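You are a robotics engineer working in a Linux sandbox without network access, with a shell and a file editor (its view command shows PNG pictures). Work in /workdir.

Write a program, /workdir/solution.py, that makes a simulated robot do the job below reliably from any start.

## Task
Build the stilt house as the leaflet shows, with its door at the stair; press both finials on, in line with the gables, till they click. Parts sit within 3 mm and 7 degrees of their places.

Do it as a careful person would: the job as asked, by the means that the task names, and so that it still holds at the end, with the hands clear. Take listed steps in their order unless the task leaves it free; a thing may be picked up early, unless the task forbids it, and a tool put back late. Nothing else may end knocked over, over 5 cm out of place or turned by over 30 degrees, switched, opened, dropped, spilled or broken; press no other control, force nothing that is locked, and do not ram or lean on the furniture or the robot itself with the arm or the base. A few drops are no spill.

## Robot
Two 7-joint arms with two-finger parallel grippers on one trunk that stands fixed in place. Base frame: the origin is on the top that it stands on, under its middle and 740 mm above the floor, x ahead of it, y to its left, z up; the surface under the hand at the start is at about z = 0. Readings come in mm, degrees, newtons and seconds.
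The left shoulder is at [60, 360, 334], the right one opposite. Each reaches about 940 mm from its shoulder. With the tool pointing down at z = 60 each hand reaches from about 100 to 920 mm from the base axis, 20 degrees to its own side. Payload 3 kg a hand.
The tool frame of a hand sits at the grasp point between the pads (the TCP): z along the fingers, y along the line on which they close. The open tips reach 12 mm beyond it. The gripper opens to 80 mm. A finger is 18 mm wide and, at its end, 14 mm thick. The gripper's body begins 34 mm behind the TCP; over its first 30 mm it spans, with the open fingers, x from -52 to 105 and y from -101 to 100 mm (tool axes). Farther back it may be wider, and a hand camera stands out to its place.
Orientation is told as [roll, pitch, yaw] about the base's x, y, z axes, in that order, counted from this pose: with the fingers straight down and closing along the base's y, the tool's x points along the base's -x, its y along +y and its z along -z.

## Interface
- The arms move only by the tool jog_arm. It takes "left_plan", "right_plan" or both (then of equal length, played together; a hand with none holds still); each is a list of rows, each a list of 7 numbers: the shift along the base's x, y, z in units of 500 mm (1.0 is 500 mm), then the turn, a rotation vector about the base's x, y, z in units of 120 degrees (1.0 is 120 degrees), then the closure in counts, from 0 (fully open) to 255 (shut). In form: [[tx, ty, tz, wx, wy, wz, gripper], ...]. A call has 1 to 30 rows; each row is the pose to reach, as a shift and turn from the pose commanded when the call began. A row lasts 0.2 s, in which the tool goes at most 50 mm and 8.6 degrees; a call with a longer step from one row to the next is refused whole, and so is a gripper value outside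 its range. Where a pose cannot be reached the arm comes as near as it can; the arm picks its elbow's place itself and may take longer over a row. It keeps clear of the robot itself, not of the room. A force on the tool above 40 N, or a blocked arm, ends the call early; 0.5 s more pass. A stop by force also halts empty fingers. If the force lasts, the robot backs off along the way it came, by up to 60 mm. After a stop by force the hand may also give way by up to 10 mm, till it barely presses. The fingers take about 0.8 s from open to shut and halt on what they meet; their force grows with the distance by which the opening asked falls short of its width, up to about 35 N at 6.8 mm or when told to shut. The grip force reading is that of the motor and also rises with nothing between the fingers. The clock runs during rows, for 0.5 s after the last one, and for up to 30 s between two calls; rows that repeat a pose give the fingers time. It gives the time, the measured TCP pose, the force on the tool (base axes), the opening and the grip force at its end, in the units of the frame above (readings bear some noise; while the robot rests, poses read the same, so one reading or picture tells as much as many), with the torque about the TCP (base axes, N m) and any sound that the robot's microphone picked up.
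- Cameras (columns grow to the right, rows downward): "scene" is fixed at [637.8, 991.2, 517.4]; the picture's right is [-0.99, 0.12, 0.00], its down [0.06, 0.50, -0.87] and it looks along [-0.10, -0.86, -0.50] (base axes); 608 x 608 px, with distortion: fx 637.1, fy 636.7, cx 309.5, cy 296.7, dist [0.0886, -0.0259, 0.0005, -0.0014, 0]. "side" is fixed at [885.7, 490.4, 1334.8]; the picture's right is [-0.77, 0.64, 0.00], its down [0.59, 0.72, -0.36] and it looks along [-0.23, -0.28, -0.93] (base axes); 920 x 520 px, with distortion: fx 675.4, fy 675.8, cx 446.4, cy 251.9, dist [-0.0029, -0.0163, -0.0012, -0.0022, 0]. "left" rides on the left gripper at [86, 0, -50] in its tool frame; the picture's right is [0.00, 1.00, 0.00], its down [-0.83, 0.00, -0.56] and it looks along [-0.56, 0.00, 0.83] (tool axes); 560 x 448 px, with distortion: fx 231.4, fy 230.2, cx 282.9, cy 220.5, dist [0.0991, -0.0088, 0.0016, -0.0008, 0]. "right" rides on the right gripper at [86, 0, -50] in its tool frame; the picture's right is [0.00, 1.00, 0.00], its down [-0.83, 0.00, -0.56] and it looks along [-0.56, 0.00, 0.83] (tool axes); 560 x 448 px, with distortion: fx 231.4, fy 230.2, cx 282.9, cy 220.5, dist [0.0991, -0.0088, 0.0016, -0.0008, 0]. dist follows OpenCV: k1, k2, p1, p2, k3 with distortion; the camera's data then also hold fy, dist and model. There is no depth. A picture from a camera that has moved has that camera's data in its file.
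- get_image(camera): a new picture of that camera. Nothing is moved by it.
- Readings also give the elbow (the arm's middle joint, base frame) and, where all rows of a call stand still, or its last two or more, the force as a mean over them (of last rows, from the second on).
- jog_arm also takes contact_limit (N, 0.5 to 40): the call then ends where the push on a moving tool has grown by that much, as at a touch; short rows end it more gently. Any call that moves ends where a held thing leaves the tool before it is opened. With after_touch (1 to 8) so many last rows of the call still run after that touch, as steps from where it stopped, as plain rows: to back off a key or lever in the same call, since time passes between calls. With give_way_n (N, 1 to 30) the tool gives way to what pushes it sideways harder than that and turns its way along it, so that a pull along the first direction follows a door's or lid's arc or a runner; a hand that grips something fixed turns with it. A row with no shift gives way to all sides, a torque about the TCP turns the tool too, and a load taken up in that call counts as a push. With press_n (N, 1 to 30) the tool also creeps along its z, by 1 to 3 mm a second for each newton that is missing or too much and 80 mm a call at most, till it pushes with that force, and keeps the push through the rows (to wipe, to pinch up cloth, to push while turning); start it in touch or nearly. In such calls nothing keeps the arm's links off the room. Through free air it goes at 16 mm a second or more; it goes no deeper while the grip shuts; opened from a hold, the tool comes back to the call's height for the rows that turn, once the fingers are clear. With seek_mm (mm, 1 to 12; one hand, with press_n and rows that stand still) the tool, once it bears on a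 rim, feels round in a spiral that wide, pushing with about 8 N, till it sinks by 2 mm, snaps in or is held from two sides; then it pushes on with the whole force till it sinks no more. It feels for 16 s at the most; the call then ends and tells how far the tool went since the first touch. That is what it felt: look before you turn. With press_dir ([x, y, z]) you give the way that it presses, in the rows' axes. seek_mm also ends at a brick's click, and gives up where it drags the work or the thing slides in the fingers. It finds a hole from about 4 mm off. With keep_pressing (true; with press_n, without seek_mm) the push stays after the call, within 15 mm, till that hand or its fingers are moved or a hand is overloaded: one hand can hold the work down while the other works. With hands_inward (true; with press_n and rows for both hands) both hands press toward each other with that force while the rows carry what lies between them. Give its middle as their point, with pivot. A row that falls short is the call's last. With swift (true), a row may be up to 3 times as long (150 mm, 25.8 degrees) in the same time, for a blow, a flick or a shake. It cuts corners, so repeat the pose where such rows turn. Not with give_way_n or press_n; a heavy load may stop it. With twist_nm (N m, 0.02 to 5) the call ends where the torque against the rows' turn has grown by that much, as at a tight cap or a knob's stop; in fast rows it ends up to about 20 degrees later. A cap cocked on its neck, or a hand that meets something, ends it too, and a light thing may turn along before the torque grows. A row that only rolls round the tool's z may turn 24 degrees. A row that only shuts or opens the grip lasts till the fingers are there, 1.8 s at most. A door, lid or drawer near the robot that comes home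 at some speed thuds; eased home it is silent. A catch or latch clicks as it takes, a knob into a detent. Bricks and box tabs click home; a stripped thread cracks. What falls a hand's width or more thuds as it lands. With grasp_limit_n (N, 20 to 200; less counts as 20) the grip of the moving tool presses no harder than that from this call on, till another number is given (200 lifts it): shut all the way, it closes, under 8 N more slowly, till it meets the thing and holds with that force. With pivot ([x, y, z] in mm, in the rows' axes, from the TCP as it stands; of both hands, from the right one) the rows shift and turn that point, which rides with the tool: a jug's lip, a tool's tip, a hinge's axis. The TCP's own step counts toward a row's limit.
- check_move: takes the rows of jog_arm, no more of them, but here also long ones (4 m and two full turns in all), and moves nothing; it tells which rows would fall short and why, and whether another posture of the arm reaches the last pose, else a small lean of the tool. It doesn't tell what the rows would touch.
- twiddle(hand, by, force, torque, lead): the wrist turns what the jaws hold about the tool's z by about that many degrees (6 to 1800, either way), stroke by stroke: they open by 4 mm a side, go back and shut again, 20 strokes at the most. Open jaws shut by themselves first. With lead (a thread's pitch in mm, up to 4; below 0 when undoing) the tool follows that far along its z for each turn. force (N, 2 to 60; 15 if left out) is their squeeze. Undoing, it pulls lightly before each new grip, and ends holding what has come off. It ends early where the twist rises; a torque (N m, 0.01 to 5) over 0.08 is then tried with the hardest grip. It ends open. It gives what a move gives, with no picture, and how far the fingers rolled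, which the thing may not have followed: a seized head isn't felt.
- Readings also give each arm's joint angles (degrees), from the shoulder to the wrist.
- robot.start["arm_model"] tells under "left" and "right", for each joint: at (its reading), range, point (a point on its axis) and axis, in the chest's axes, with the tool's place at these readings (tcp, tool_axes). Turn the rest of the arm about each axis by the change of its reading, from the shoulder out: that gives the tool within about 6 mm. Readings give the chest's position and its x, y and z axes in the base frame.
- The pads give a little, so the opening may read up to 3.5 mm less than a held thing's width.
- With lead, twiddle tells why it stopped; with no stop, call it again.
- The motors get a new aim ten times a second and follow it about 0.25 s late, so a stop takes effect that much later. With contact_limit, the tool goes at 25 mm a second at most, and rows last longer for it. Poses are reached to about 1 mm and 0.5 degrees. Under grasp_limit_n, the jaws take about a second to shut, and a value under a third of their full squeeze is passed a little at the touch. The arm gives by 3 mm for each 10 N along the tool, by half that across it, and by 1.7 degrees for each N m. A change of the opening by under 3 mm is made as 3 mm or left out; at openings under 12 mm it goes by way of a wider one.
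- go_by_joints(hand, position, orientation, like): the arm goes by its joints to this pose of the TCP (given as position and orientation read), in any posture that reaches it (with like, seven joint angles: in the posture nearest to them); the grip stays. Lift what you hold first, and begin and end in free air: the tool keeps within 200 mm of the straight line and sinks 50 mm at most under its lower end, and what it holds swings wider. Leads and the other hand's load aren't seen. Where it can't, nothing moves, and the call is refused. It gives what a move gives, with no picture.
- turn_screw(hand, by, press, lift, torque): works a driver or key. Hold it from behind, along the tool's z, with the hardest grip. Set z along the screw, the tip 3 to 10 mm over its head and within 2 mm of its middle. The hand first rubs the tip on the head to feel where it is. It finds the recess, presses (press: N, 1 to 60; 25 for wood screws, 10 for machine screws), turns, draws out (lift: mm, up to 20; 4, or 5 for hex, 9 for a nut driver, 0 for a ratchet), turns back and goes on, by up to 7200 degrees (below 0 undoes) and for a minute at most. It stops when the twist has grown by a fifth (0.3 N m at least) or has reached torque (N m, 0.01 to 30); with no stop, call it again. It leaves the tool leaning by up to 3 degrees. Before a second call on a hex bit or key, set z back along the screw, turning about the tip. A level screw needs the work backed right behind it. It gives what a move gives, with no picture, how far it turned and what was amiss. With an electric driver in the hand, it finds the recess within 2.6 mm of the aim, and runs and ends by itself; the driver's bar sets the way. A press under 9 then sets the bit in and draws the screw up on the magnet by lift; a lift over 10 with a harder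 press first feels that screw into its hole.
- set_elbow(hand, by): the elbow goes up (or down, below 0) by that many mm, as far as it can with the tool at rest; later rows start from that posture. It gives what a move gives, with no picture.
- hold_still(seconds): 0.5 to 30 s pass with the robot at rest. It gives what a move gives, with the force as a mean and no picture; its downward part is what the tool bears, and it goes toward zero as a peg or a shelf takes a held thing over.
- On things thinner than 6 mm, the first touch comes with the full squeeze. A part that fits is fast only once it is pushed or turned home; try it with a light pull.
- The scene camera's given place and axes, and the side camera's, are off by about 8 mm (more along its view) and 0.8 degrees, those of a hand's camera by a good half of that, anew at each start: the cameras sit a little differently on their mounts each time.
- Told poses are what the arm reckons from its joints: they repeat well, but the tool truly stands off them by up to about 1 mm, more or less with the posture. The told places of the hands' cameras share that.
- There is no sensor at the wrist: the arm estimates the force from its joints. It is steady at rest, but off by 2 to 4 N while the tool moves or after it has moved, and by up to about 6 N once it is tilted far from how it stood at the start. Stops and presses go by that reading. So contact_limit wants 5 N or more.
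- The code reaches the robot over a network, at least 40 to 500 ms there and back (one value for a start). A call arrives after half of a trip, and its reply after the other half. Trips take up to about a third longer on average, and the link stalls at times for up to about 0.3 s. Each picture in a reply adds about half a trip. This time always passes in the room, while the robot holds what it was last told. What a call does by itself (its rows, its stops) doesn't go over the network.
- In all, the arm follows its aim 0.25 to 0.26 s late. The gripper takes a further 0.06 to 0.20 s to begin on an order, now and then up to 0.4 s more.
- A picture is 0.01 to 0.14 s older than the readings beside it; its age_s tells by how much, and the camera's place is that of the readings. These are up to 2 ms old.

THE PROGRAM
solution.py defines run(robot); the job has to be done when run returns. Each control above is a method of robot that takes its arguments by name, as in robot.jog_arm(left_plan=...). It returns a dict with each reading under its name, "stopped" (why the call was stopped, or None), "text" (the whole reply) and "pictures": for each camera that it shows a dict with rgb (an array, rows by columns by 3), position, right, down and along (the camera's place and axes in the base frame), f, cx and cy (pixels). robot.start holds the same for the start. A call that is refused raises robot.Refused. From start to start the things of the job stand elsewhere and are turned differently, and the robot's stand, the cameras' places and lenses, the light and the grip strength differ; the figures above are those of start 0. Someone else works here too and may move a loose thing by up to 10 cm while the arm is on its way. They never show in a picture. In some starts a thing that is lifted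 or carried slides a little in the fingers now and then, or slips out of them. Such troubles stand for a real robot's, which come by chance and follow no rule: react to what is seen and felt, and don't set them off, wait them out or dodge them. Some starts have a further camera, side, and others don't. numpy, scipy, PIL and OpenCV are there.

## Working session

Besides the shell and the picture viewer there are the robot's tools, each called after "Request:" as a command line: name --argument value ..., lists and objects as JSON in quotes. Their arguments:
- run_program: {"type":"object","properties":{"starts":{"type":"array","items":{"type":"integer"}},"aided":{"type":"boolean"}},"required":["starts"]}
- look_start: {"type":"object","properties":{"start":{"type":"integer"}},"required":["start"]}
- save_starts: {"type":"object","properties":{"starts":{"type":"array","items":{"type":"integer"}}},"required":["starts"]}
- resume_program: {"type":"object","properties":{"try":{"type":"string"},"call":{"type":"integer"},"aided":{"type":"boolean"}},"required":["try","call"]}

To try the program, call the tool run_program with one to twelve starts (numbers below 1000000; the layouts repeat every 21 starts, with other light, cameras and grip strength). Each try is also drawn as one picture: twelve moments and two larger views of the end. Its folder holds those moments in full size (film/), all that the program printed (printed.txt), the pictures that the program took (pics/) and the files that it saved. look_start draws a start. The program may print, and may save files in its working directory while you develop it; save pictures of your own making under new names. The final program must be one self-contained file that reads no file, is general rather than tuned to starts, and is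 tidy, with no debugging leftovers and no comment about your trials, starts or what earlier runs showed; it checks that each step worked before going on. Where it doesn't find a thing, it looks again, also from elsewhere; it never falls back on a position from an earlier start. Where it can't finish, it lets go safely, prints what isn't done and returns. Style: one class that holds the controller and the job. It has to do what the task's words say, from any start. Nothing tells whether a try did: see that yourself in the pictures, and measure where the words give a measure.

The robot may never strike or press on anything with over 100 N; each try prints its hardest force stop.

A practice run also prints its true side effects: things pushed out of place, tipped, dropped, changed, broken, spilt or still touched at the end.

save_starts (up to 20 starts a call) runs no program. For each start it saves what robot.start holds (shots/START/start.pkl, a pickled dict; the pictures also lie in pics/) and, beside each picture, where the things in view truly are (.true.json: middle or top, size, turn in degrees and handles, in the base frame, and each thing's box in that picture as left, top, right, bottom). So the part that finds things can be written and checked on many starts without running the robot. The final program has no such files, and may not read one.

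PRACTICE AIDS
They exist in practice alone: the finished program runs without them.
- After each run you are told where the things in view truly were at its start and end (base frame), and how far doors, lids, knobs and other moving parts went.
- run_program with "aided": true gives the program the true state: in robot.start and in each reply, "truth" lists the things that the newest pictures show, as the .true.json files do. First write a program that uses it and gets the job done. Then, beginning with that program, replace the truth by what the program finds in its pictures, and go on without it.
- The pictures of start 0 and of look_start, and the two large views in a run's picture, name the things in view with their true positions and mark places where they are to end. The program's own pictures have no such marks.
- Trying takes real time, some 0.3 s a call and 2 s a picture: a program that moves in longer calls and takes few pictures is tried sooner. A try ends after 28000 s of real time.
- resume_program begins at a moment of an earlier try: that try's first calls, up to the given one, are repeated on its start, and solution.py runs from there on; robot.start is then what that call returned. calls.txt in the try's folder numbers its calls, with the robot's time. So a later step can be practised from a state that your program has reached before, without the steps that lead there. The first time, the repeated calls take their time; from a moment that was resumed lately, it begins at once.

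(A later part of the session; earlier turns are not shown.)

```bash
cd /workdir; cat src/p6_search* src/p7_room*
```

```text
    # ------------------------------------------------------------------ finding things

    def balance_white(self, view):
        """Takes the colour that the table has in a camera as its white."""
        grid = np.mgrid[250:700:12, -400:650:12, 0:1].reshape(3, -1).T.astype(float)
        pixels = self.project(view, self.carry(inv(self.camera(view)), grid))
        x, y = pixels[self.in_picture(view, pixels)].astype(int).T
        colours = view.image[y, x] + 1
        view.arm.white = np.median(colours / colours[:, 1:2], axis=0).astype(np.float32)

    def maps(self, view):
        """Where a picture has each colour, and edges in eight directions; coarse and fine."""
        if view.maps is None:
            if view.arm.white is None:
                self.balance_white(view)
            hue, saturation, value = cv2.split(
                cv2.cvtColor(view.image / view.arm.white, cv2.COLOR_RGB2HSV))
            hue, brightness = (hue + 60) % 360 - 60, value / np.percentile(value, 80)
            tints = [(low <= hue) & (hue <= high) & (pale <= saturation) & (saturation <= deep)
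                     & (brightness <= most) for low, high, pale, deep, most in self.TINTS.values()]
            smooth = cv2.GaussianBlur(view.image, (0, 0), 0.7) * 150 / np.median(value)
            down, right = np.gradient(smooth, axis=(0, 1))
            slopes = np.array([norm(right * np.sin(angle) - down * np.cos(angle), axis=2)
                               for angle in np.arange(8, dtype=np.float32) * np.pi / 8])
            edges = np.clip((slopes - 0.7 * np.roll(slopes, 4, axis=0) - 2) / 7, 0, 1)
            view.tints, view.relief = np.array(tints), edges.max(axis=0) > 0.5
            tints = np.array(tints, np.float32)
            view.maps = [(np.uint8(255 * uniform_filter(tints, (1, size, size)).clip(0, 1)),
                          np.uint8(255 * uniform_filter(maximum_filter(edges, (1, size - 2, size - 2)),
                                                        (1, size, size)).clip(0, 1)))
                         for size in (7, 3)]
        return view.maps

    def rays(self, view, pixels):
        """The directions of pixels in the base frame, one unit deep."""
        flat = (pixels - view.centre) / view.focus
        flat = cv2.undistortPoints(flat[:, None], np.eye(3), view.lens)[:, 0]
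        return np.column_stack([flat, np.ones(len(flat))]) @ self.camera(view)[:3, :3].T

    def depths(self, view, things):
        """A coarse map of the depth at which the robot or a known thing is seen."""
        height, width = view.image.shape[:2]
        grid = np.mgrid[:height:self.DEPTH_GRID, :width:self.DEPTH_GRID] + self.DEPTH_GRID / 2
        ends = self.camera(view)[:3, 3] + 2000 * self.rays(view, grid.reshape(2, -1).T[:, ::-1])
        return 2000 * self.sight(view, ends, things).reshape(grid.shape[1:])

    def guesses(self, shape, rests, view, count):
        """Poses that bring some spot of a shape onto some unexplained pixel of its colour."""
        self.maps(view)
        colour = self.COLOURS.index(shape.colour)
        alike = [thing for thing in self.things if shape.colour == "grey"
                 or colour in thing.shape.colours or thing.kind in ("leaflet", "roof", "gable")]
        free = ~maximum_filter(np.isfinite(self.depths(view, alike)), 3)
        cue = view.tints[colour] & (view.relief if shape.colour == "grey" else True)
        y, x = np.nonzero(cue)
        pixels = np.column_stack([x, y])[free[y // self.DEPTH_GRID, x // self.DEPTH_GRID]]
        if len(pixels) < 5:
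            return np.zeros((0, 4, 4))
        rays = self.rays(view, self.random.choice(pixels, count).astype(float))
        poses = self.pose(turn=np.outer(self.random.uniform(0, 360, count), (0, 0, 1)))
        poses = poses @ self.random.choice(rests, count)
        spots = self.random.choice(shape.skin[shape.colours == colour, :3], count)
        spots = np.einsum("nij,nj->ni", poses[:, :3, :3], spots) + poses[:, :3, 3]
        origin = self.camera(view)[:3, 3]
        lengths = (spots[:, 2] - origin[2]) / rays[:, 2]
        poses[:, :3, 3] += origin + rays * lengths[:, None] - spots
        return poses[lengths > 0]

    def sample(self, view, depths, seen, points):
        """Pixel columns and rows of a shape's points at many poses, and which of them are in sight."""
        points = (seen[:, :3, :3] @ points.T + seen[:, :3, 3:]).transpose(0, 2, 1)
        pixels = self.project(view, points)
        inside = self.in_picture(view, pixels)
        x, y = (np.round(pixels[..., k] * inside).astype(int) for k in (0, 1))
        inside &= depths[y // self.DEPTH_GRID, x // self.DEPTH_GRID] > points[..., 2] - 4
        return x, y, inside, points

    def scores(self, shape, poses, views, depths, level):
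        """How well the colours and the edges of the pictures suit a shape at each of many poses."""
        skin, colours = np.float32(shape.skin[:60 + 60 * level]), shape.colours[:60 + 60 * level]
        edges = np.float32(shape.edges[:100 + 250 * level])
        groups = (colours[:, None] == np.unique(colours)).astype(float)
        tint, tinted, edge, edged = 0, 0, 0, 0
        for view, depth in zip(views, depths):
            tint_map, edge_map = self.maps(view)[level]
            seen = np.float32(inv(self.camera(view)) @ poses)
            origins = inv(seen)[:, :3, 3]
            x, y, inside, _ = self.sample(view, depth, seen, skin[:, :3])
            inside &= self.facing(skin[:, :3], skin[:, 3:], origins) > 0.2
            tint += (tint_map[colours, y, x] * inside) @ groups / 255
            tinted += inside @ groups
            x, y, inside, points = self.sample(view, depth, seen, edges[:, :3])
            inside &= self.shown(edges, origins)
            along = seen[:, :3, :3] @ edges[:, 3:6].T
            right, down = (along[:, k] * points[..., 2] - along[:, 2] * points[..., k] for k in (0, 1))
            direction = np.round(np.arctan2(down, right) * 8 / np.pi).astype(int)
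            edge += (edge_map[direction % 8, y, x] * inside).sum(axis=1) / 255
            edged += inside.sum(axis=1)
        return (tint / (tinted + 2)).mean(axis=1) ** (1 / (1 + level)) * edge / (edged + 0.08 * len(edges))

    def alike(self, shape, pose, poses):
        """Which of the poses are about the same as the first."""
        shifts = norm((poses - pose)[:, :3] @ np.append(shape.middle, 1), axis=1)
        return (shifts < 4 + 0.08 * shape.radius) & (norm((poses - pose)[:, :3, :3], axis=(1, 2)) < 0.7)

    def best_poses(self, shape, poses, scores, count):
        best, scores = [], scores.copy()
        while len(best) < count and scores.max() > 0:
            best.append(poses[scores.argmax()])
            scores[self.alike(shape, best[-1], poses)] = 0
        return np.array(best).reshape(-1, 4, 4)

    def narrow_down(self, shape, poses, views, things, spread, brood=40):
        """The few best of many poses, after trying others about them within a shrinking spread."""
        depths = [self.depths(view, things) for view in views]
        for level, count, scale in ((0, 30, 1), (0, 20, 0.6), (0, 12, 0.35), (1, 8, 0.17), (1, 4, 0)):
            if len(poses):
                scores = np.concatenate([self.scores(shape, part, views, depths, level)
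                                         for part in np.array_split(poses, len(poses) // 500 + 1)])
                poses = self.best_poses(shape, poses, scores, count)
            if len(poses) and scale:
                middles = np.repeat(poses @ self.pose(shape.middle), brood, axis=0)
                poses = np.vstack([poses, self.scattered(middles, spread * scale) @ self.pose(-shape.middle)])
        return poses

    def scattered(self, poses, spread):
        changes = self.random.normal(size=(len(poses), 6)) @ spread.T
        return self.moved(poses, changes[:, :3], changes[:, 3:])

    def merit(self, thing, views):
        """How well a thing's edges and colours show where it is taken to be, from 0 to 1."""
        others = [thing] + self.without(self.things, [thing])
        shape, hits, total, matches, counts = thing.shape, 0, 10, 0, 0
        skin, colours = shape.skin[:200], shape.colours[:200]
        groups = (colours[:, None] == np.unique(colours)).astype(float)
        for view in views:
            _, pixels, normals, weights = self.visible_edges(view, thing, others)
            if len(pixels) < 5:
                continue
            gaps, strengths = self.nearest_edge(view, pixels, normals, 2)
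            hits += weights @ (np.clip((strengths - 3) / 6, 0, 1) * np.exp(-(gaps / 0.9) ** 2))
            total += weights.sum()
            points = self.carry(thing.pose, skin[:, :3])
            pixels = self.project(view, self.carry(inv(self.camera(view)), points))
            origin = (inv(thing.pose) @ self.camera(view))[:3, 3]
            inside = self.in_picture(view, pixels) & (self.sight(view, points, others) > 1)
            inside &= self.facing(skin[:, :3], skin[:, 3:], origin) > 0.3
            x, y = np.round(pixels * inside[:, None]).astype(int).T
            self.maps(view)
            matches += (view.tints[colours, y, x] & inside) @ groups
            counts += inside @ groups
        return hits / total * np.sqrt(np.mean((matches + 0.5) / (counts + 1)))

    def on_level(self, shift, turn):
        """The spread of a thing that lies on a level top."""
        return self.spread((shift, shift, 0.4), (0.1, 0.1, turn))

    @staticmethod
    def on_table(places):
        return (places[:, 0] > 80) & (places[:, 0] < 900) & (abs(places[:, 1] - 150) < 620)

    def may_lie(self, thing):
        """Whether a thing would rest on something without reaching into anything."""
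        others, shape = self.without(self.things, [thing]), thing.shape
        points = self.carry(thing.pose, shape.skin[:200, :3] - 2 * shape.skin[:200, 3:])
        lowest = self.lowest(thing)
        if lowest < -4 or any(self.covered(each.shape.planes, self.carry(inv(each.pose), points)).mean() > 0.22
                              for each in others):
            return False
        below = self.carry(self.raised(thing.pose, -6), shape.cloud.T)
        return lowest < 17 or any(self.covered(each.shape.planes, self.carry(inv(each.pose), below)).any()
                                  for each in others)

    def find(self, kind, views, rests, near=None, level=True):
        """The best thing of a kind that the views show and that is not known yet, with its merit.

        It lies in one of the rests, exactly so if level; near is a place and a distance from it.
        """
        shape, best, best_merit = self.shapes[kind], None, 0
        poses = np.vstack([self.guesses(shape, rests, view, 2500 if level else 7000) for view in views])
        places = poses[:, :3] @ np.append(shape.middle, 1)
        poses = poses[norm(places[:, :2] - near[0][:2], axis=1) < near[1] if near else self.on_table(places)]
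        turn = min(20, 500 / shape.radius)
        spread = self.spread((7, 7, 0), (0, 0, turn)) if level else self.spread(6, 1.3 * turn)
        for pose in self.narrow_down(shape, poses, views, self.things, spread, 40 if level else 120):
            thing = self.make_thing(kind, pose)
            self.fit(views, [([thing], self.on_level(3, 6) if level else self.spread(3, 6))], (3, 2, 2, 1.5))
            merit = self.merit(thing, views) if self.may_lie(thing) else 0
            if merit > best_merit:
                best, best_merit = thing, merit
        return best, best_merit

    def search_about(self, thing, views, pivot, spread, slack):
        """Moves a thing to where the views show it best, and tells its merit there.

        It is sought within a spread about a pivot's pose, and then fitted within the slack.
        """
        start, tried = thing.pose, []
        poses = self.scattered(np.repeat(pivot[None], 900, axis=0), spread) @ inv(pivot) @ start
        others = self.without(self.things, [thing])
        found = self.narrow_down(thing.shape, poses, views, others, spread * 0.3)
        for bonus, pose in zip((1.2, 1, 1, 1), (start, *found)):
            thing.pose = pose
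            self.fit([self.changed(view, play=0) for view in views], [([thing], slack)])
            merit = self.merit(thing, views)
            tried.append((bonus * merit, merit, thing.pose))
        _, merit, thing.pose = max(tried, key=lambda each: each[0])
        return merit
    # ------------------------------------------------------------------ keeping clear

    def standing(self, *left_out):
        """The things that no hand holds; a missing one is taken to be where it was last."""
        return self.without(self.things + self.missing,
                            [*left_out, *(arm.load for arm in self.arms.values())])

    @staticmethod
    def box_distances(boxes, points):
        """The distance of each column of points from the nearest of some boxes."""
        outside = np.maximum(boxes[:, 0, :, None] - points, points - boxes[:, 1, :, None])
        return np.sqrt((np.maximum(outside, 0) ** 2).sum(axis=1).min(axis=0))

    def box_gap(self, boxes, pose, things, most=25.0):
        """How far boxes in a pose's frame are from some things."""
        inverse = inv(pose)
        for thing in things:
            seen, doubt = inverse @ thing.pose, 8 if thing.kind == "leaflet" else 0
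            middle = self.carry(seen, thing.shape.middle)
            reach = abs(seen[:3, :3]) @ thing.shape.half + most + doubt
            near = ((boxes[:, 0] < middle + reach) & (boxes[:, 1] > middle - reach)).all(axis=1)
            if most > 0 and near.any():
                points = np.float32(seen[:3, :3]) @ thing.shape.cloud + np.float32(seen[:3, 3:])
                most = min(most, self.box_distances(np.float32(boxes[near]), points).min() - doubt)
        return most

    @staticmethod
    def least(boxes, pose, axis):
        """The least coordinate along one of the base's axes of boxes in a pose's frame."""
        row = pose[..., axis, :3]
        reach = row @ boxes.sum(axis=1).T - abs(row) @ (boxes[:, 1] - boxes[:, 0]).T
        return reach.min(axis=-1) / 2 + pose[..., axis, 3]

    def hand_gap(self, tool, opening, things, most=25.0):
        """How far a hand is from things, from the shoulders' columns and from what lies behind.

        The very tips of the fingers do not count: they may come down on what a flat part lies on.
        """
        boxes, feet = self.hand_boxes(opening), self.feet
        columns = self.box_distances(boxes, self.carry(inv(tool), feet[:, :3]).T) - feet[:, 3]
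        boxes[:2, 1, 2] -= 2
        if self.least(boxes[:2], tool, 2) < 2:
            return 0
        gap = min(self.least(boxes[2:], tool, 2), self.least(boxes, tool, 0), columns.min() - 8)
        return self.box_gap(boxes, tool, things, min(gap, most))

    def load_gap(self, shape, pose, things):
        box = np.array([[shape.middle - shape.half, shape.middle + shape.half]])
        return min(self.carry(pose, shape.corners)[:, 2].min(), self.box_gap(box, pose, things))

    def link_gap(self, arm, things):
        """How far an arm's links are from the table and from things."""
        balls = self.link_balls(arm)
        gap = (balls[:, 2] - balls[:, 3]).min()
        for thing in things:
            reach = norm(balls[:, :3] - self.middle(thing), axis=1) - thing.shape.radius
            near = balls[reach - balls[:, 3] < 25]
            if len(near):
                points = self.carry(thing.pose, thing.shape.cloud.T[::3])
                gap = min(gap, (cdist(near[:, :3], points) - near[:, 3:]).min() - 5)
        return gap

    def gap_between(self, arm, other):
        first, second = self.arm_balls(arm), self.arm_balls(other)
        return (cdist(first[:, :3], second[:, :3]) - first[:, 3:] - second[:, 3]).min()

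    def gap_to_things(self, arm, things):
        """How far an arm with its hand and load is from things."""
        gaps = [self.hand_gap(arm.tool, arm.opening, things), self.link_gap(arm, things)]
        if arm.load:
            gaps.append(self.load_gap(arm.load.shape, arm.tool @ arm.grasp, things))
        return min(gaps)

    def gap(self, arm):
        """How far an arm with its hand and load is from all else."""
        return min(self.gap_to_things(arm, self.standing()), self.gap_between(arm, self.other(arm)))

    @staticmethod
    def leeway(arm, joints):
        """How far the joint nearest to a limit is from it."""
        return abs(arm.limits - joints[:, None]).min()

    def stance(self, arm, tool, **changes):
        """An arm as it would stand with its tool at a pose, or None if it does not reach it."""
        shift, turn = self.difference(arm.tool, tool)
        near = arm.load and norm(shift) < 120 and norm(turn) < 20
        joints = self.solve(arm, tool, arm.joints, 15) if near else self.posture_for(arm, tool)
        if joints is None or self.leeway(arm, joints) < (2.5 if near else 5):
            return None
        if not near and abs(arm.limits[6] - joints[6]).min() < 14:
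            return None
        return self.changed(arm, tool=tool, joints=joints, **changes)

    def following(self, arm, poses):
        """An arm as it would stand at each of these poses in turn, as far as it gets."""
        joints, least = arm.joints, min(2.3, self.leeway(arm, arm.joints))
        for pose in poses:
            joints = self.solve(arm, pose, joints)
            if joints is None or self.leeway(arm, joints) < least:
                return
            yield self.changed(arm, tool=pose, joints=joints)

    def follow(self, arm, poses):
        """An arm's stances at all these poses, or None if it falls short."""
        stances = list(self.following(arm, poses))
        return stances if len(stances) == len(poses) else None

    def porches(self, stance):
        """Poses by way of which a tool may come or go: straight above, or upright and well out."""
        tool, shoulder = stance.tool, stance.points[0, :2]
        out = tool[:2, 3] - shoulder
        place = (*(shoulder + self.unit(out) * np.clip(norm(out), 400, 600)), tool[2, 3])
        upright = self.pose(place, (0, 0, self.twist(self.TOOL_DOWN, tool))) @ self.TOOL_DOWN
        for height in (170, 240, 310, 390):
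            above, beside = (self.raised(pose, max(0, height - pose[2, 3])) for pose in (tool, upright))
            yield from ([above], [above, beside], [beside])

    def clear_run(self, start, poses, gap):
        """An arm's stances at these poses for as long as it stays clear by a measure."""
        slack = gap(start) - 1
        return list(itertools.takewhile(
            lambda each: gap(each) > min(self.TRAVEL_GAP - 3, slack + 0.2 * norm(each.tool - start.tool)),
            self.following(start, poses)))

    def leg(self, start, corners, gap):
        """Stances a row apart on a clear way through corners, resting at each; or None."""
        stances = [start]
        for corner in corners:
            last = stances[-1]
            if not np.allclose(last.tool, corner, atol=0.01):
                poses = self.arc(last, last.tool, corner, self.twist(last.tool, corner))
                way = self.clear_run(last, poses, gap)
                if len(way) < len(poses):
                    return None
                stances += way + way[-1:]
        return stances

    def may_swing(self, stance, joints):
        """Whether an arm has room to change into another posture with its tool where it is."""
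        count = int(abs(joints - stance.joints).max() / 8) + 2
        for passing in np.linspace(stance.joints, joints, count):
            tool = self.chain(stance, passing)[0]
            if (norm((tool - stance.tool)[:, 3]) > 120 or
                    self.gap(self.changed(stance, tool=tool, joints=passing)) < self.TRAVEL_GAP + 6):
                return False
        return stance.tool[2, 3] > 160

    def crossing(self, leaving, coming):
        """The legs that join a way out to a way in, which is given from its end; or None.

        The arm's posture drifts as it goes. So the way between is followed from both its ends,
        and where they meet the arm changes from the one posture into the other.
        """
        here, there = leaving[-1], coming[-1]
        twist = self.twist(here.tool, there.tool)
        for turn in (twist, twist - 360 * np.sign(twist)):
            poses = [here.tool] + self.arc(here, here.tool, there.tool, turn)
            ahead = self.clear_run(here, poses, self.gap)
            behind = self.clear_run(there, poses[::-1], self.gap)
            shared = range(len(poses) - len(behind), len(ahead))
            for k in sorted({shared[n * (len(shared) - 1) // 2] for n in range(3) if shared}):
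                first = leaving + ahead[:k + 1]
                second = behind[:len(poses) - k][::-1] + coming[::-1]
                drift = abs(first[-1].joints - second[0].joints).max()
                if drift < min(14, self.leeway(there, coming[0].joints) - 2):
                    return [first + second[1:]]
                if drift < 150 and self.may_swing(first[-1], second[0].joints):
                    return [first, second]
        return None

    def route(self, arm, goal):
        """A clear way to a stance, as legs of stances with a change of posture between; or None."""
        ends = (arm, self.changed(arm, tool=goal.tool, joints=goal.joints))
        if self.gap(ends[1]) < 8:
            return None
        porches = [[[]] + list(self.porches(end)) for end in ends]
        way = functools.cache(lambda end, k: self.leg(ends[end], porches[end][k], self.gap))
        pairs = itertools.product(*(range(len(each)) for each in porches))
        pairs = sorted(pairs, key=lambda pair: max(pair) + 2 * abs(pair[0] - pair[1]))
        usable = ((way(0, out), way(1, back)) for out, back in pairs if way(0, out) and way(1, back))
        return next(filter(None, itertools.starmap(self.crossing, itertools.islice(usable, 25))), None)

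    def try_travel(self, arm, goal):
        """Takes an arm to a stance if there is a clear way. Tells whether it got there."""
        legs = goal and self.route(arm, goal)
        return bool(legs) and all(
            (leg is legs[0] or self.change_posture(arm, leg[0].joints))
            and self.jog(arm, self.without_rest(arm, [each.tool for each in leg])) for leg in legs)

    @staticmethod
    def without_rest(arm, poses):
        """Poses without those at their start where the tool already is."""
        return list(itertools.dropwhile(lambda pose: np.allclose(pose, arm.tool, atol=0.01), poses))

    def park(self, arm):
        """Takes an arm up and out to its own side."""
        side = np.sign(arm.points[0, 1])
        return any(self.try_travel(arm, self.stance(arm, self.pose((x, side * y, 320)) @ self.TOOL_DOWN))
                   for x, y in ((480, 440), (420, 540), (560, 380)))

    def travel(self, arm, goal):
        """Takes an arm to a stance, after sending the other arm aside if need be."""
        for aside in (None, self.other(arm), arm, self.other(arm)):
            if aside:
                self.park(aside)
            if self.try_travel(arm, goal):
                return
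        raise RuntimeError(f"the {arm.name} hand finds no way")
```

```bash
cd /workdir; cat src/p8_plan*
```

```text
    # ------------------------------------------------------------------ choosing grips

    def grasps(self, shape):
        """The ways to hold a part: the tool's pose on it, the width and a cost for each."""
        if shape.grasps is None:
            shape.grasps = []
            part = Record(kind="part", shape=shape, pose=np.eye(4))
            first, _, usual, _ = shape.pinches[0]
            for point, axis, width, backs in shape.pinches:
                pinch = self.pose(point)
                across = np.cross(axis, (1, 0, 0)) if axis[2] else (0, 0, -1)
                pinch[:3, :3] = np.transpose([np.cross(axis, across), axis, across])
                for angle, flip, back in itertools.product(range(0, 360, 10), (0, 180), backs):
                    tool = pinch @ self.pose(turn=(0, angle, 0)) @ self.pose((0, 0, -back), (0, 0, flip))
                    if all(self.box_gap(self.hand_boxes(width + slack), tool, [part], 3) > gap
                           for slack, gap in ((6, 1.8), (1, 0.3))):
                        cost = back + 0.3 * norm(np.subtract(point, first)) + 2 * abs(width - usual)
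                        shape.grasps.append(Record(tool=tool, width=width, cost=cost))
        return shape.grasps

    def over(self, tool, height):
        """A tool on its way up from a grip; fingers that close aslant first come out lengthwise."""
        back = min(height, 30) if abs(tool[2, 1]) > 0.1 else 0
        return self.raised(tool @ self.pose((0, 0, -back)), height - back)

    def room_at(self, thing, pose, grasp, slacks, least):
        """A cost for how tight it is to come down on a part at a pose, and the best opening."""
        tool, things = pose @ grasp.tool, self.standing(thing)
        part, best = self.changed(thing, pose=pose), (np.inf, None)
        for slack in slacks:
            opening, gap = min(grasp.width + 2 * slack, self.FULL_OPENING), np.inf
            for passing in (self.over(tool, height) for height in (0, 12, 30, 60)):
                gap = min(gap, self.hand_gap(passing, opening, things, most=10))
                if gap < least:
                    break
                if self.box_gap(self.hand_boxes(opening), passing, [part], most=2) < 0.9 * least:
                    break
            else:
                best = min(best, (max(0, 9 - gap) ** 2 + 1.5 * (slacks[-1] - slack), opening))
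            if gap < least:
                break
        if best[1] and self.free_share(self.carry(tool, self.CAMERA_PLACE),
                                       self.middle(part)[None], things)[0] < 1:
            return best[0] + 25, best[1]
        return best

    def has_headroom(self, thing, pose):
        """Whether a part at a pose is free to go straight up; holes and slots may hold it."""
        points = self.carry(pose, thing.shape.cloud.T[::4])
        middle = self.carry(pose, thing.shape.middle)
        points[:, :2] += 2.5 * self.unit(middle[:2] - points[:, :2])
        return all(self.free_share(middle + (0, 0, 1e4), points + (0, 0, 3 if self.is_loose(other) else 15),
                                   [other]).min() > 1 for other in self.standing(thing))

    def is_loose(self, thing):
        return not thing.seat and thing.kind not in ("board", *self.FIXTURES)

    def has_porch(self, stance, things):
        gap = functools.partial(self.gap_to_things, things=things)
        return any(self.leg(stance, corners, gap) for corners in self.porches(stance))

    def access(self, arm, thing, pose, grasp, opening):
        """An arm's stances at a part with this pose and clear above it, or None if it has none."""
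        tool, things = pose @ grasp.tool, self.standing(thing)
        stance = self.stance(arm, tool, opening=opening, load=thing, grasp=inv(grasp.tool))
        if not stance:
            return None
        for rise in range(30, 200, 10):
            top = self.over(tool, rise)
            if min(self.hand_gap(top, opening, things + [self.changed(thing, pose=pose)]),
                   self.load_gap(thing.shape, top @ stance.grasp, things)) >= self.TRAVEL_GAP:
                break
        way = self.follow(stance, self.line(tool, top))
        if (way and min(self.link_gap(each, things) for each in [stance] + way) >= self.TRAVEL_GAP
                and self.has_porch(way[-1], things)):
            return Record(low=stance, top=way[-1], rise=rise)
        return None

    def awkwardness(self, arm, tools, most_lean):
        """Costs for poses that grow with their lean and turn, and across the robot's middle."""
        leans = self.lean(tools, (0, 0, -1))
        costs = (leans ** 1.5 / 8 + 0.02 * abs(self.twist(self.TOOL_DOWN, tools))
                 + 0.15 * np.maximum(0, -tools[..., 1, 3] * np.sign(arm.points[0, 1])))
        return np.where((leans < most_lean) & (self.least(self.hand_boxes(10), tools, 2) > -1), costs, np.inf)

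    def holder(self, thing):
        return next((arm for arm in self.arms.values() if arm.load is thing), None)

    @staticmethod
    def once(known, key, method, *arguments):
        """What a method gives; it is worked out only the first time, and kept in known."""
        if key not in known:
            known[key] = method(*arguments)
        return known[key]

    def options(self, thing, goals, arms, grasps, known, picking=False, dearest=np.inf):
        """Arms, grips and goals that leave room to set a part down, and if picking, to pick it up.

        They come by rising cost. Room is checked, and adds to the cost, only as they come up.
        """
        tools, queue = np.array([grasp.tool for grasp in grasps]), []
        for side, arm in enumerate(arms):
            costs = self.awkwardness(arm, np.array(goals)[:, None] @ tools, 95)
            costs += [grasp.cost for grasp in grasps]
            costs += self.awkwardness(arm, thing.pose @ tools, 65) if picking else 0
            queue += [(costs[index, k], side, index, k, None) for index, k in np.argwhere(costs < dearest)]
        heapq.heapify(queue)
        while queue and queue[0][0] < dearest:
            cost, side, index, k, ends = heapq.heappop(queue)
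            arm, grasp = arms[side], grasps[k]
            if ends:
                yield Record(arm=arm, grasp=grasp, index=index, cost=cost, ends=ends)
                continue
            ends = []
            for pose, slacks in [(thing.pose, (4, 7, 10))] * picking + [(goals[index], (3, 5, 8))]:
                if cost < dearest:
                    key = slacks, grasp.width, (pose @ grasp.tool + 0.013).round(1).tobytes()
                    tightness, opening = self.once(known, key, self.room_at, thing, pose, grasp, slacks,
                                                   0.5 if arm.load else 2)
                    cost += tightness
                    ends.append((key, pose, opening))
            if cost < dearest:
                heapq.heappush(queue, (cost, side, index, k, ends))

    def in_reach(self, thing, option, known):
        """Whether the arm gets to both ends of an option; its stances there are then added to it."""
        found = []
        for key, pose, opening in option.ends:
            found.append(self.once(known, (key, option.arm.name), self.access, option.arm, thing,
                                   pose, option.grasp, opening))
            if not found[-1]:
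                return False
        option.pick, option.place = found[0], found[-1]
        return True

    def present_grasp(self, arm):
        return Record(tool=inv(arm.grasp), width=arm.width, cost=0)

    def plan_move(self, thing, goals, grasps=None, dearest=np.inf, known=None):
        """The cheapest way for one hand to bring a part to one of the goals, or None."""
        holder, known = self.holder(thing), {} if known is None else known
        if holder:
            options = self.options(thing, goals, [holder], [self.present_grasp(holder)], known)
        elif self.has_headroom(thing, thing.pose) and self.has_headroom(thing, goals[0]):
            options = self.options(thing, goals, list(self.arms.values()),
                                   grasps or self.grasps(thing.shape), known, True, dearest)
        else:
            return None
        return next((option for option in options if self.in_reach(thing, option, known)), None)

    # ------------------------------------------------------------------ laying a part aside

    def free_spots(self, thing):
        """A few spots on the table with room about them for a part, the handiest first."""
        spots = np.mgrid[330:720:30, -300:600:30].reshape(2, -1).T.astype(float)
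        spots = spots[(spots @ self.table[:, :2].T + self.table[:, 2]).max(axis=1) < 15]
        others = np.vstack([self.carry(each.pose, each.shape.cloud.T[::5])[:, :2]
                            for each in self.standing(thing)])
        room = cdist(spots, others).min(axis=1) - norm(thing.shape.half[:2])
        from_house = norm(spots - self.board.pose[:2, 3], axis=1) - thing.shape.radius
        costs = (0.2 * abs(spots[:, 0] - 540) + 0.05 * abs(spots[:, 1] - 350)
                 - np.minimum(room, 80) - 0.7 * np.minimum(from_house, 290))
        best = []
        for spot in spots[room > 10][np.argsort(costs[room > 10])]:
            if len(best) < 3 and all(norm(spot - other) > 70 for other in best):
                best.append(spot)
        return best

    def lying_poses(self, thing, spot, rest):
        """A part on the table at a spot, with the same side up as in a rest and turned every way."""
        parts = [self.changed(thing, pose=self.spun(yaw) @ rest) for yaw in range(0, 360, 30)]
        return [self.moved(part.pose, (*(spot - self.middle(part)[:2]), -self.lowest(part))) for part in parts]

    @contextlib.contextmanager
    def supposing(self, things, pose):
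        """Takes parts to lie at another pose for a while."""
        poses, loads = [thing.pose for thing in things], [arm.load for arm in self.arms.values()]
        for thing in things:
            thing.pose = pose
            if holder := self.holder(thing):
                holder.load = None
        yield
        for thing, start in zip(things, poses):
            thing.pose = start
        for arm, load in zip(self.arms.values(), loads):
            arm.load = load

    def plan_aside(self, thing, rest, suits=lambda: True):
        """A move that lays a part in a rest at a free spot where it suits; or None."""
        known = {}
        for spot in self.free_spots(thing):
            poses = self.lying_poses(thing, spot, rest)
            while poses and (plan := self.plan_move(thing, poses, known=known)):
                plan.pose = poses.pop(plan.index)
                with self.supposing([thing], plan.pose):
                    if suits():
                        return plan
        return None

    # ------------------------------------------------------------------ from hand to hand

    def hands_fit(self, first, second, least=5):
        """Whether two hands can hold a part in these grips, and each come and go along its fingers."""
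        boxes = [self.hand_boxes(min(grasp.width + self.PASSING_SLACK, self.FULL_OPENING))
                 for grasp in (first, second)]
        edges = [(each[:, :1] + self.CUBE_EDGES * (each[:, 1:] - each[:, :1])).reshape(-1, 3) for each in boxes]
        for backs in ((0, 0), (25, 0), (0, 25), (60, 0), (0, 60)):
            tools = [grasp.tool @ self.pose((0, 0, -back)) for grasp, back in zip((first, second), backs)]
            for k in (0, 1):
                points = self.carry(inv(tools[k]) @ tools[1 - k], edges[1 - k])
                if self.box_distances(np.float32(boxes[k]), np.float32(points.T)).min() < least:
                    return False
        return True

    def meeting_poses(self, thing, options):
        """Poses of a part in the air, with each of two hands on its own side of it; the handiest first."""
        sides = [np.sign(option.arm.points[0, 1]) for option in options]
        across = sum(side * option.grasp.tool[:3, 2] for side, option in zip(sides, options))
        level = self.pose(turn=Rotation.align_vectors((0, -1, 0), across)[0].as_rotvec(degrees=True))
        poses = [self.pose(place, (0, 0, yaw)) @ self.pose(turn=(0, roll, 0)) @ level @ self.pose(-thing.shape.middle)
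                 for place in ((560, -100, 250), (560, 100, 280), (600, 0, 330))
                 for yaw in (0, -25, 25) for roll in range(0, 360, 30)]
        costs = sum(self.awkwardness(option.arm, np.array(poses) @ option.grasp.tool, 110) for option in options)
        costs += self.random.uniform(0, 30, len(poses))
        return [poses[k] for k in np.argsort(costs)[:40] if costs[k] < np.inf]

    def meeting(self, thing, options, pose):
        """For each of two arms its stance with the part at a pose, and backed away from it; or None."""
        things, stances = self.standing(thing), []
        for option in options:
            tool = pose @ option.grasp.tool
            near = self.stance(option.arm, tool, load=thing, grasp=inv(option.grasp.tool),
                               opening=min(option.grasp.width + self.PASSING_SLACK, self.FULL_OPENING))
            away = self.line(tool, tool @ self.pose((0, 0, -80 - thing.shape.radius)))
            way = near and self.follow(self.changed(near, load=None), away)
            if not way or min(self.gap_to_things(each, things) for each in [near] + way) < 20:
                return None
            stances.append(Record(near=near, away=way[-1]))
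        for one, other in (stances, stances[::-1]):
            if (self.gap_between(one.near, other.away) < self.TRAVEL_GAP
                    or not self.has_porch(one.near, things) or not self.has_porch(one.away, things)):
                return None
        return stances

    def distinct(self, options, count):
        """The first so many options with another arm or another grip each."""
        best = {}
        for option in itertools.takewhile(lambda _: len(best) < count, options):
            best.setdefault((option.arm.name, id(option.grasp)), option)
        return list(best.values())

    def plan_pass(self, thing, goals):
        """A way to bring a part to one of the goals by passing it from hand to hand, or None."""
        holder, grasps, known = self.holder(thing), self.grasps(thing.shape), {}
        arms = list(self.arms.values())
        if holder:
            firsts = [Record(arm=holder, grasp=self.present_grasp(holder), cost=0)]
        else:
            free = self.has_headroom(thing, thing.pose)
            firsts = self.distinct(self.options(thing, [thing.pose], arms, grasps, known), 200 * free)
        seconds = self.distinct(self.options(thing, goals, self.without(arms, [holder]), grasps, known),
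                                400 * bool(firsts))
        pairs = [(first, second) for first in firsts for second in seconds if first.arm is not second.arm]
        pairs.sort(key=lambda pair: pair[0].cost + pair[1].cost
                   + 80 * pair[0].grasp.tool[:3, 2] @ pair[1].grasp.tool[:3, 2])
        usable = ((first, second) for first, second in pairs[:6000]
                  if self.hands_fit(first.grasp, second.grasp) and self.in_reach(thing, second, known)
                  and (holder or self.in_reach(thing, first, known)))
        for pair in itertools.islice(usable, 25):
            for pose in self.meeting_poses(thing, pair):
                if stances := self.meeting(thing, pair, pose):
                    return Record(first=pair[0], second=pair[1], giving=stances[0], taking=stances[1])
        return None

    # ------------------------------------------------------------------ the watching hand

    def watch_worth(self, watcher, worker, thing):
        """How much a watching camera adds to what the working hand's own camera sees of a part."""
        view = self.imagined_view(watcher, worker)
        weights = self.visible_edges(view, thing, [thing] + self.standing())[3]
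        rays = self.unit(np.array([self.camera(view)[:3, 3], self.carry(worker.tool, self.CAMERA_PLACE)])
                         - self.middle(thing))
        return weights.sum() * norm(np.cross(*rays)) / norm(self.camera(view)[:3, 3] - self.middle(thing))

    def post_watcher(self, thing, access, height, *others):
        """Takes the other hand to where it sees a part that is held that high over a low stance.

        It keeps clear of the working arm's stances in that access and in the others.
        """
        worker = self.changed(access.low, tool=self.raised(access.low.tool, height))
        thing = self.changed(thing, pose=worker.tool @ worker.grasp)
        stances = [stance for each in (access, *others) for stance in (each.low, each.top)]
        watcher, posts = self.other(worker), []
        side = np.sign(watcher.points[0, 1])
        tools = [self.view_pose(self.middle(thing), distance, -side * heading, dip)
                 for heading in range(-10, 191, 20) for distance in (250, 300, 370, 450)
                 for dip in (12, 28, 42)]
        for stance in [watcher] + [self.stance(watcher, tool) for tool in tools]:
            if (stance and abs(stance.joints[4]) < 110 and min(self.gap_between(stance, each) for each in stances) > 30
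                    and self.hand_gap(stance.tool, stance.opening, self.standing()) > 20
                    and self.link_gap(stance, self.standing()) > 20):
                worth = self.watch_worth(stance, worker, thing)
                posts.append((worth * (1.5 if stance is watcher else 1), stance))
        for _, stance in sorted(posts, key=lambda post: -post[0])[:8]:
            if self.try_travel(watcher, stance):
                return
        self.park(watcher)
```

```bash
cd /workdir; cat src/p90* src/p91*
```

```text
    # ------------------------------------------------------------------ taking stock

    def look_from(self, arm, target, distance, heading, dip):
        """A view of a point from there, or None if the hand does not get there."""
        stance = self.stance(arm, self.view_pose(target, distance, heading, dip))
        roomy = stance and self.gap_to_things(stance, self.standing()) > 24
        return self.look(arm) if roomy and self.try_travel(arm, stance) else None

    def look_over(self, hand):
        """Views from high up of a hand's side of the table."""
        views = [self.look_from(self.arms[hand], *outlook) for outlook in self.OUTLOOKS[hand]]
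        return [view for view in views if view]

    def look_about(self, place, distance, dip, count):
        """Views of a place from some sides, by the nearer hand as far as it gets there."""
        views, taken = [], []
        for arm in sorted(self.arms.values(), key=lambda each: norm(each.points[0] - place)):
            if len(views) < count and not arm.load:
                self.keep_away(self.other(arm), place)
                side = np.sign(arm.points[0, 1])
                for heading in -side * np.array([0, 80, 160, -70, 120, 40, -35, 200]):
                    if len(views) < count and all(abs((heading - each + 180) % 360 - 180) > 35 for each in taken):
                        if view := self.look_from(arm, place, distance, heading, dip):
                            views.append(view)
                            taken.append(heading)
        return views

    def keep_away(self, arm, place):
        """Parks an arm that stands near a place."""
        balls = self.arm_balls(arm)
        if (norm(balls[:, :2] - place[:2], axis=1) - balls[:, 3]).min() < 170:
            self.park(arm)

    def first_rests(self, kind):
        """How a part is laid out for the job."""
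        heights = {"stilt": 6, "gable": 16, "window wall": 16, "door wall": 16, "finial": 8}
        return self.pose([(0, 0, heights.get(kind, 0))], (0, 90 * (kind == "finial"), 0))

    def fallen_rests(self, shape, count=2000):
        """Many ways in which a part may lie: on any side or aslant, on the table or on things."""
        hull = ConvexHull(shape.corners)
        slants = self.random.normal(size=(count, 3)) * self.random.choice((1e-3, 0.15, 0.6), (count, 1))
        downs = self.unit(hull.equations[self.some_faces(hull, count), :3] + slants)
        poses = self.pose(turn=self.unit(np.cross(downs, (0, 0, -1))) * np.degrees(np.arccos(-downs[:, 2:])))
        poses[:, 2, 3] = (self.random.choice((0, 0, 0, 0, 8, 17, 17, 17, 45, 74), count)
                          - (poses[:, 2, :3] @ shape.corners.T).min(axis=1))
        return poses

    def discover(self, kind, views):
        """Finds a thing as it is laid out; if the views do not show it, it is sought in more."""
        for more in (None, "left", "right"):
            views = views + (self.look_over(more) if more else [])
            thing, merit = self.find(kind, views, self.first_rests(kind))
            if merit > (0.1 if kind == "board" else 0.25):
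                self.things.append(thing)
                return thing
        raise RuntimeError(f"no {kind} is seen")

    def add_rack(self, kind):
        """Puts a rack under the row of parts that stand in it."""
        places = np.array([thing.pose[:2, 3] for thing in self.things if thing.kind in self.RACKS[kind]])
        x, y = np.linalg.svd(places - places.mean(axis=0))[2][0]
        pose = self.pose((*places.mean(axis=0), 0), (0, 0, np.degrees(np.arctan2(y, x))))
        self.things.append(self.make_thing(kind, pose))

    def calibrate(self, views, things, reaches):
        """Finds how both cameras sit on their mounts from things that many views share."""
        for view in views:
            view.play = 0.3
        groups = [([thing], self.on_level(4, 4)) for thing in things]
        self.fit(views, groups, reaches, eyes=list(self.arms.values()))

    def calibrate_roughly(self, views):
        """Turns each view so that it shows the board in its place, and calibrates from that."""
        pose, aligned = self.board.pose, []
        for view in views:
            merit = self.search_about(self.board, [view], pose, self.spread(10, (0, 0, 2)),
                                      self.spread(5, 1))
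            if merit > 0.45:
                camera = self.camera(view)
                view.offset = inv(camera) @ pose @ inv(self.board.pose) @ camera
                aligned.append(view)
            self.board.pose = pose
        self.calibrate(aligned, [self.board], (2, 3, 2, 2))

    def tell_walls_apart(self, views):
        """Swaps the two walls if the views suit that better."""
        walls = [thing for thing in self.things if thing.kind in ("window wall", "door wall")]
        merits = []
        for _ in range(2):
            walls[0].pose, walls[1].pose = walls[1].pose, walls[0].pose
            merits.append(sum(self.merit(wall, views) for wall in walls))
        if merits[0] > merits[1]:
            walls[0].pose, walls[1].pose = walls[1].pose, walls[0].pose

    def take_stock(self):
        """Finds the board, the leaflet and all parts, and calibrates both cameras on them."""
        sides = {hand: self.look_over(hand) for hand in ("right", "left")}
        views = sides["right"] + sides["left"]
        self.board = self.discover("board", views)
        self.calibrate_roughly(views)
        self.discover("leaflet", views)
        for rack, kinds in self.RACKS.items():
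            for kind in kinds:
                self.discover(kind, sides["right"])
            self.add_rack(rack)
        self.tell_walls_apart(sides["right"])
        for kind in ("roof", "floor", "jar", "finial", "finial", "stair"):
            self.discover(kind, sides["left"])
        for arm in self.arms.values():
            side = np.sign(arm.points[0, 1])
            near = (self.look_from(arm, self.middle(self.board), 240, -side * heading, dip)
                    for heading, dip in ((160, 75), (80, 55), (0, 70)))
            views += [view for view in near if view]
            self.park(arm)
        parts = [thing for thing in self.things if thing.kind != "leaflet"]
        self.calibrate(views, parts, (4, 3, 2, 1.5, 1.5))
        self.table = ConvexHull([self.middle(thing)[:2] for thing in parts]).equations

    # ------------------------------------------------------------------ finding a part again

    def best_place(self, thing, views, distance):
        """Where the views best show a missing part: where it was, shifted, or fallen; with the merit."""
        near, same = (self.middle(thing), distance), self.changed(thing)
        merit = self.search_about(same, views, same.pose, self.spread(2, 3), self.spread(1.5, 2))
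        found = [(same, merit)]
        rests = np.array([self.first_rests(thing.kind)[0], thing.pose])
        for level in (True, False):
            if max(merit for _, merit in found) < 0.6:
                found.append(self.find(thing.kind, views, rests, near, level))
            rests = self.fallen_rests(thing.shape)
        return max(found, key=lambda each: each[1])

    def seek(self, thing):
        """Looks for a missing part about its last place, in ever wider rings. Returns the close views."""
        place, views = np.append(self.middle(thing)[:2], 40), []
        for distance, dip, ring in ((270, 65, 200), (330, 48, 300), (420, 75, 900)):
            views += self.look_about(place, distance, dip, 3)
            found, merit = self.best_place(thing, views, ring) if views else (None, 0)
            if merit > 0.2:
                self.things.append(found)
                close = self.look_about(self.middle(found), 150 + thing.shape.radius, 60, 2)
                self.things.pop()
                found, merit = self.best_place(found, close + views[-3:], 40)
                if merit > self.LEAST_MERIT:
                    thing.pose = found.pose
                    return close + views
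        raise RuntimeError(f"the {thing.kind} is not found again")

    def check_things(self, things, views):
        """Measures things anew in views that show them; those that are not there go missing."""
        for thing in things:
            if sum(self.visible_edges(view, thing, self.things)[3].sum() for view in views) > 60:
                seen = self.changed(thing)
                self.things = self.without(self.things, [thing])
                merit = self.search_about(seen, views, seen.pose, self.spread(1.5, 2), self.spread(1.5, 2))
                self.things.append(thing)
                shift, turn = self.difference(thing.pose, seen.pose)
                if merit < 0.2 or (merit > 0.4 and (norm(shift) > 2.5 or norm(turn) > 6)):
                    self.miss(thing)

    def miss(self, thing):
        if self.holder(thing):
            self.holder(thing).load = None
            thing.pose = self.raised(thing.pose, -self.lowest(thing))
        self.things = self.without(self.things, [thing])
        self.missing.append(thing)
        thing.seat, thing.astray = None, True

    def find_missing(self):
        """Finds all missing parts again, and checks what lies round about them."""
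        for arm in self.arms.values():
            if self.missing and not arm.load:
                self.back_off(arm)
        checked = []
        while self.missing:
            thing, start = self.missing[0], self.missing[0].pose
            views = self.seek(thing)
            if thing is self.board:
                for part in self.house()[1:]:
                    part.pose = thing.pose @ inv(start) @ part.pose
            self.things.append(self.missing.pop(0))
            self.settle(thing)
            checked.append(thing)
            near = [each for each in self.without(self.standing(), checked + self.missing) if each.kind not in self.FIXTURES
                    and norm(self.middle(each) - self.middle(thing)) < 120 + each.shape.radius]
            self.check_things(near, views)
            checked += near

    def back_off(self, arm):
        """Takes a low hand straight up, if it is free to go."""
        way = self.leg(arm, [self.raised(arm.tool, max(0, 170 - arm.tool[2, 3]))], self.gap)
        if way:
            self.jog(arm, [stance.tool for stance in way[1:]])

    # ------------------------------------------------------------------ picking and placing

    def house(self):
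        return [self.board] + [thing for thing in self.things if thing.seat]

    def lose(self, thing, reason):
        """Puts a thing down as missing, and ends the present attempt."""
        self.miss(thing)
        raise RuntimeError(f"the {thing.kind} {reason}")

    def confirm(self, thing, views):
        """Measures a lying part anew."""
        turn = thing.kind != "jar" or abs(thing.pose[2, 2]) < 0.9
        merit = self.search_about(thing, views, thing.pose, self.spread((2, 2, 0), (0, 0, 3 * turn)),
                                  self.on_level(2, 4 * turn))
        if merit < self.LEAST_MERIT:
            self.lose(thing, "is not where it was")

    def lift(self, arm, rise):
        """Takes a tool up from a grip, slowly at first."""
        start, slow, out, top = (self.over(arm.tool, height) for height in (0, 15, 30, rise))
        self.jog(arm, self.line(start, slow, 5) + self.line(slow, out, 20) + self.line(out, top, 20))

    def close_on(self, arm, thing, grasp, poses):
        """Leads open fingers through poses onto a part and shuts them. Tells whether they hold it."""
        opening = arm.opening
        self.jog(arm, poses, contact_limit=9)
        if norm((arm.tool - poses[-1])[:, 3]) < 2.5:
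            self.set_opening(arm, 0)
            if abs(arm.opening - grasp.width) < 3:
                arm.load, arm.grasp, arm.width = thing, inv(arm.tool) @ thing.pose, grasp.width
                return True
            self.set_opening(arm, opening)
        return False

    def grip(self, thing, plan):
        """Comes down on a part and takes hold of it."""
        top, out, tool = (self.over(thing.pose @ plan.grasp.tool, height) for height in (plan.pick.rise, 29, 0))
        self.glide(plan.arm, top)
        if not self.close_on(plan.arm, thing, plan.grasp, self.line(top, out, 10) + self.line(out, tool, 10)):
            self.lift(plan.arm, plan.pick.rise)
            self.lose(thing, "is not felt where it was seen")

    def approach(self, plan):
        self.set_opening(plan.arm, plan.pick.low.opening)
        self.travel(plan.arm, plan.pick.top)

    def pick(self, thing, plan):
        self.approach(plan)
        self.confirm(thing, [self.look(plan.arm)])
        self.grip(thing, plan)
        self.lift(plan.arm, plan.pick.rise)

    def two_views(self, arm):
        """A view of each hand; where they disagree, that of this hand counts."""
        views = [self.look(arm), self.look(self.other(arm))]
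        views[0].play, views[1].play = 0.15, 1.0
        return views

    def both_views(self, arm):
        """A view of each hand, and the house measured anew as the working hand sees it."""
        views = self.two_views(arm)
        self.fit(views, [(self.house(), self.spread((1.5, 1.5, 0.4), (0.02, 0.02, 0.5)))], (5, 3, 2))
        if self.merit(self.board, views) < 0.2:
            self.lose(self.board, "is not where it was")
        return views

    def measure_load(self, arm, views, base=None):
        """Measures how a part sits in the fingers, and where the part that is to bear it is."""
        load, start = arm.load, arm.load.pose
        slack = self.spread((1.5, 0.5, 1.5), (0.7, 2, 0.7), arm.tool)
        slide = self.spread((4, 0.3, 5), (0.5, 7, 0.5), arm.tool)
        merit = self.search_about(load, views, arm.tool, slide, slack)
        if merit < self.LEAST_MERIT:
            load.pose = start
        groups = [([load], slack)]
        if base:
            groups.append(([base], self.spread((0.4, 0.4, 0.3), (0.1, 0.1, 0.3))))
        if base and base is not self.board:
            groups.append((self.without(self.house(), [base]), self.spread(0.2, 0.05)))
        self.fit(views, groups, (3, 2, 1.5, 1.5))
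        arm.grasp = inv(arm.tool) @ load.pose

    def lower(self, arm, goal, entry):
        """Lowers a held part into its place. Tells how far above it the part has stopped."""
        tool = goal @ inv(arm.grasp)
        self.glide(arm, self.raised(tool, entry + 2), 5)
        self.glide(arm, self.raised(tool, -0.8), 1.5, contact_limit=8)
        return arm.tool[2, 3] - tool[2, 3]

    def release(self, arm, access):
        arm.load = None
        self.set_opening(arm, access.low.opening)
        self.lift(arm, access.rise)

    def put_down(self, plan):
        """Sets a held part down on the table."""
        arm, thing = plan.arm, plan.arm.load
        self.travel(arm, plan.place.top)
        self.measure_load(arm, [self.look(arm)])
        access = self.way_in(thing, plan.pose)
        self.lower(arm, self.raised(plan.pose, -2), 8)
        self.release(arm, access)
        thing.pose, thing.astray = plan.pose, False

    def hand_over(self, plan):
        """Passes a held part to the other hand."""
        giver, taker, thing = plan.first.arm, plan.second.arm, plan.first.arm.load
        self.set_opening(taker, plan.taking.near.opening)
        self.travel(giver, plan.giving.near)
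        if not self.try_travel(taker, plan.taking.away):
            raise RuntimeError("the hands do not get together")
        self.measure_load(giver, self.two_views(taker))
        if not self.hands_fit(self.present_grasp(giver), plan.second.grasp, 2):
            raise RuntimeError(f"the {thing.kind} has slid too far in the fingers")
        tool = thing.pose @ plan.second.grasp.tool
        self.glide(taker, tool @ self.pose((0, 0, -60)))
        taken = self.close_on(taker, thing, plan.second.grasp, self.line(taker.tool, tool, 10))
        leaver, stances = (giver, plan.giving) if taken else (taker, plan.taking)
        leaver.load = None
        self.set_opening(leaver, stances.near.opening)
        self.glide(leaver, leaver.tool @ inv(stances.near.tool) @ stances.away.tool, 15)
        if not taken:
            raise RuntimeError(f"the other hand does not get hold of the {thing.kind}")
        self.measure_load(taker, self.two_views(taker))

    def insert(self, arm, seat, twin):
        """Carries a held part over its seat and sets it in, feeling about if it does not go in."""
        thing = arm.load
        rounds = ([], [(0, 0)], [(0, 0), *self.oval(0, 0, 1.1, 6)], self.oval(0, 0, 2.2, 10))
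        self.post_watcher(thing, self.way_in(thing, seat.base.pose @ seat.pose @ twin), seat.entry + 7)
        for offsets in rounds:
            self.measure_load(arm, self.both_views(arm), seat.base)
            goal = seat.base.pose @ seat.pose @ twin
            access = self.way_in(thing, goal)
            for offset in offsets:
                if self.lower(arm, self.moved(goal, (*offset, 0)), seat.entry) < 0.35 * seat.entry:
                    self.release(arm, access)
                    thing.pose = goal
                    return
            self.glide(arm, self.raised(goal @ inv(arm.grasp), seat.entry + 7), 15)
        self.lift(arm, 30)
        raise RuntimeError(f"the {thing.kind} does not go in")

    def way_in(self, thing, goal):
        """The stances for setting a held part down at a pose."""
        plan = self.plan_move(thing, [goal])
        if not plan:
            raise RuntimeError(f"the {thing.kind} has slid too far in the fingers")
        return plan.place

    def check_seat(self, arm, thing):
        """Measures a part that was let go, and notes whether it sits in a seat."""
        anchor, pose = self.board.pose, thing.pose
        views = self.both_views(arm)
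        thing.pose = self.board.pose @ inv(anchor) @ pose
        turn = 0 if thing.kind == "jar" else 3
        self.fit(views, [([thing], self.spread(1.5, (2, 2, turn)))], (4, 3, 2, 1.5, 1.5))
        self.settle(thing)
        if self.merit(thing, views) < self.LEAST_MERIT or not thing.seat:
            self.lose(thing, "is not seen in its seat")

    def sits(self, thing, seat):
        """Whether a part sits in a seat; a finial that is still loose may be turned anyhow."""
        seen = inv(seat.base.pose @ seat.pose) @ thing.pose
        loose = seat.kind == "finial" and not seat.clicked
        turn = min(abs(self.twist(twin, seen)) for twin in thing.shape.twins)
        return (norm(seen[:3, 3] - (0, 0, 2 * loose)) < 2.5 + loose and self.lean(seen) < 6 + 4 * loose
                and (turn < 6 or loose or seat.kind == "jar"))

    def settle(self, thing):
        thing.seat = next((seat for seat in self.seats if seat.kind == thing.kind and self.sits(thing, seat)), None)

    def press_on(self, finial, seat):
        """Takes a finial that stands loose on its peg by its cross, turns it and presses it home."""
        cross = self.pose((0, 0, 25.5), (0, 0, 90)) @ self.TOOL_DOWN
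        grasps = [Record(tool=twin @ cross, width=4, cost=0) for twin in finial.shape.twins]
        home = seat.base.pose @ seat.pose
        twin = min(finial.shape.twins, key=lambda each: abs(self.twist(finial.pose, home @ each)))
        plan = self.plan_move(finial, [home @ twin], grasps)
        if not plan:
            raise RuntimeError("no hand can turn the finial")
        arm = plan.arm
        self.approach(plan)
        self.post_watcher(finial, plan.pick, 0)
        self.check_seat(arm, finial)
        self.grip(finial, plan)
        turn = self.twist(finial.pose, seat.base.pose @ seat.pose @ twin)
        self.glide(arm, self.moved(arm.tool, turn=(0, 0, turn)))
        self.clicked = False
        for force in (8, 12, 16, 20, 25, 30, 30):
            self.jog(arm, [arm.tool] * 8, press_n=force)
            if self.clicked:
                break
        seat.clicked = self.clicked
        self.release(arm, plan.place)
        finial.pose = seat.base.pose @ seat.pose @ twin
        self.check_seat(arm, finial)
        if not seat.clicked:
            raise RuntimeError("the finial does not click")
```

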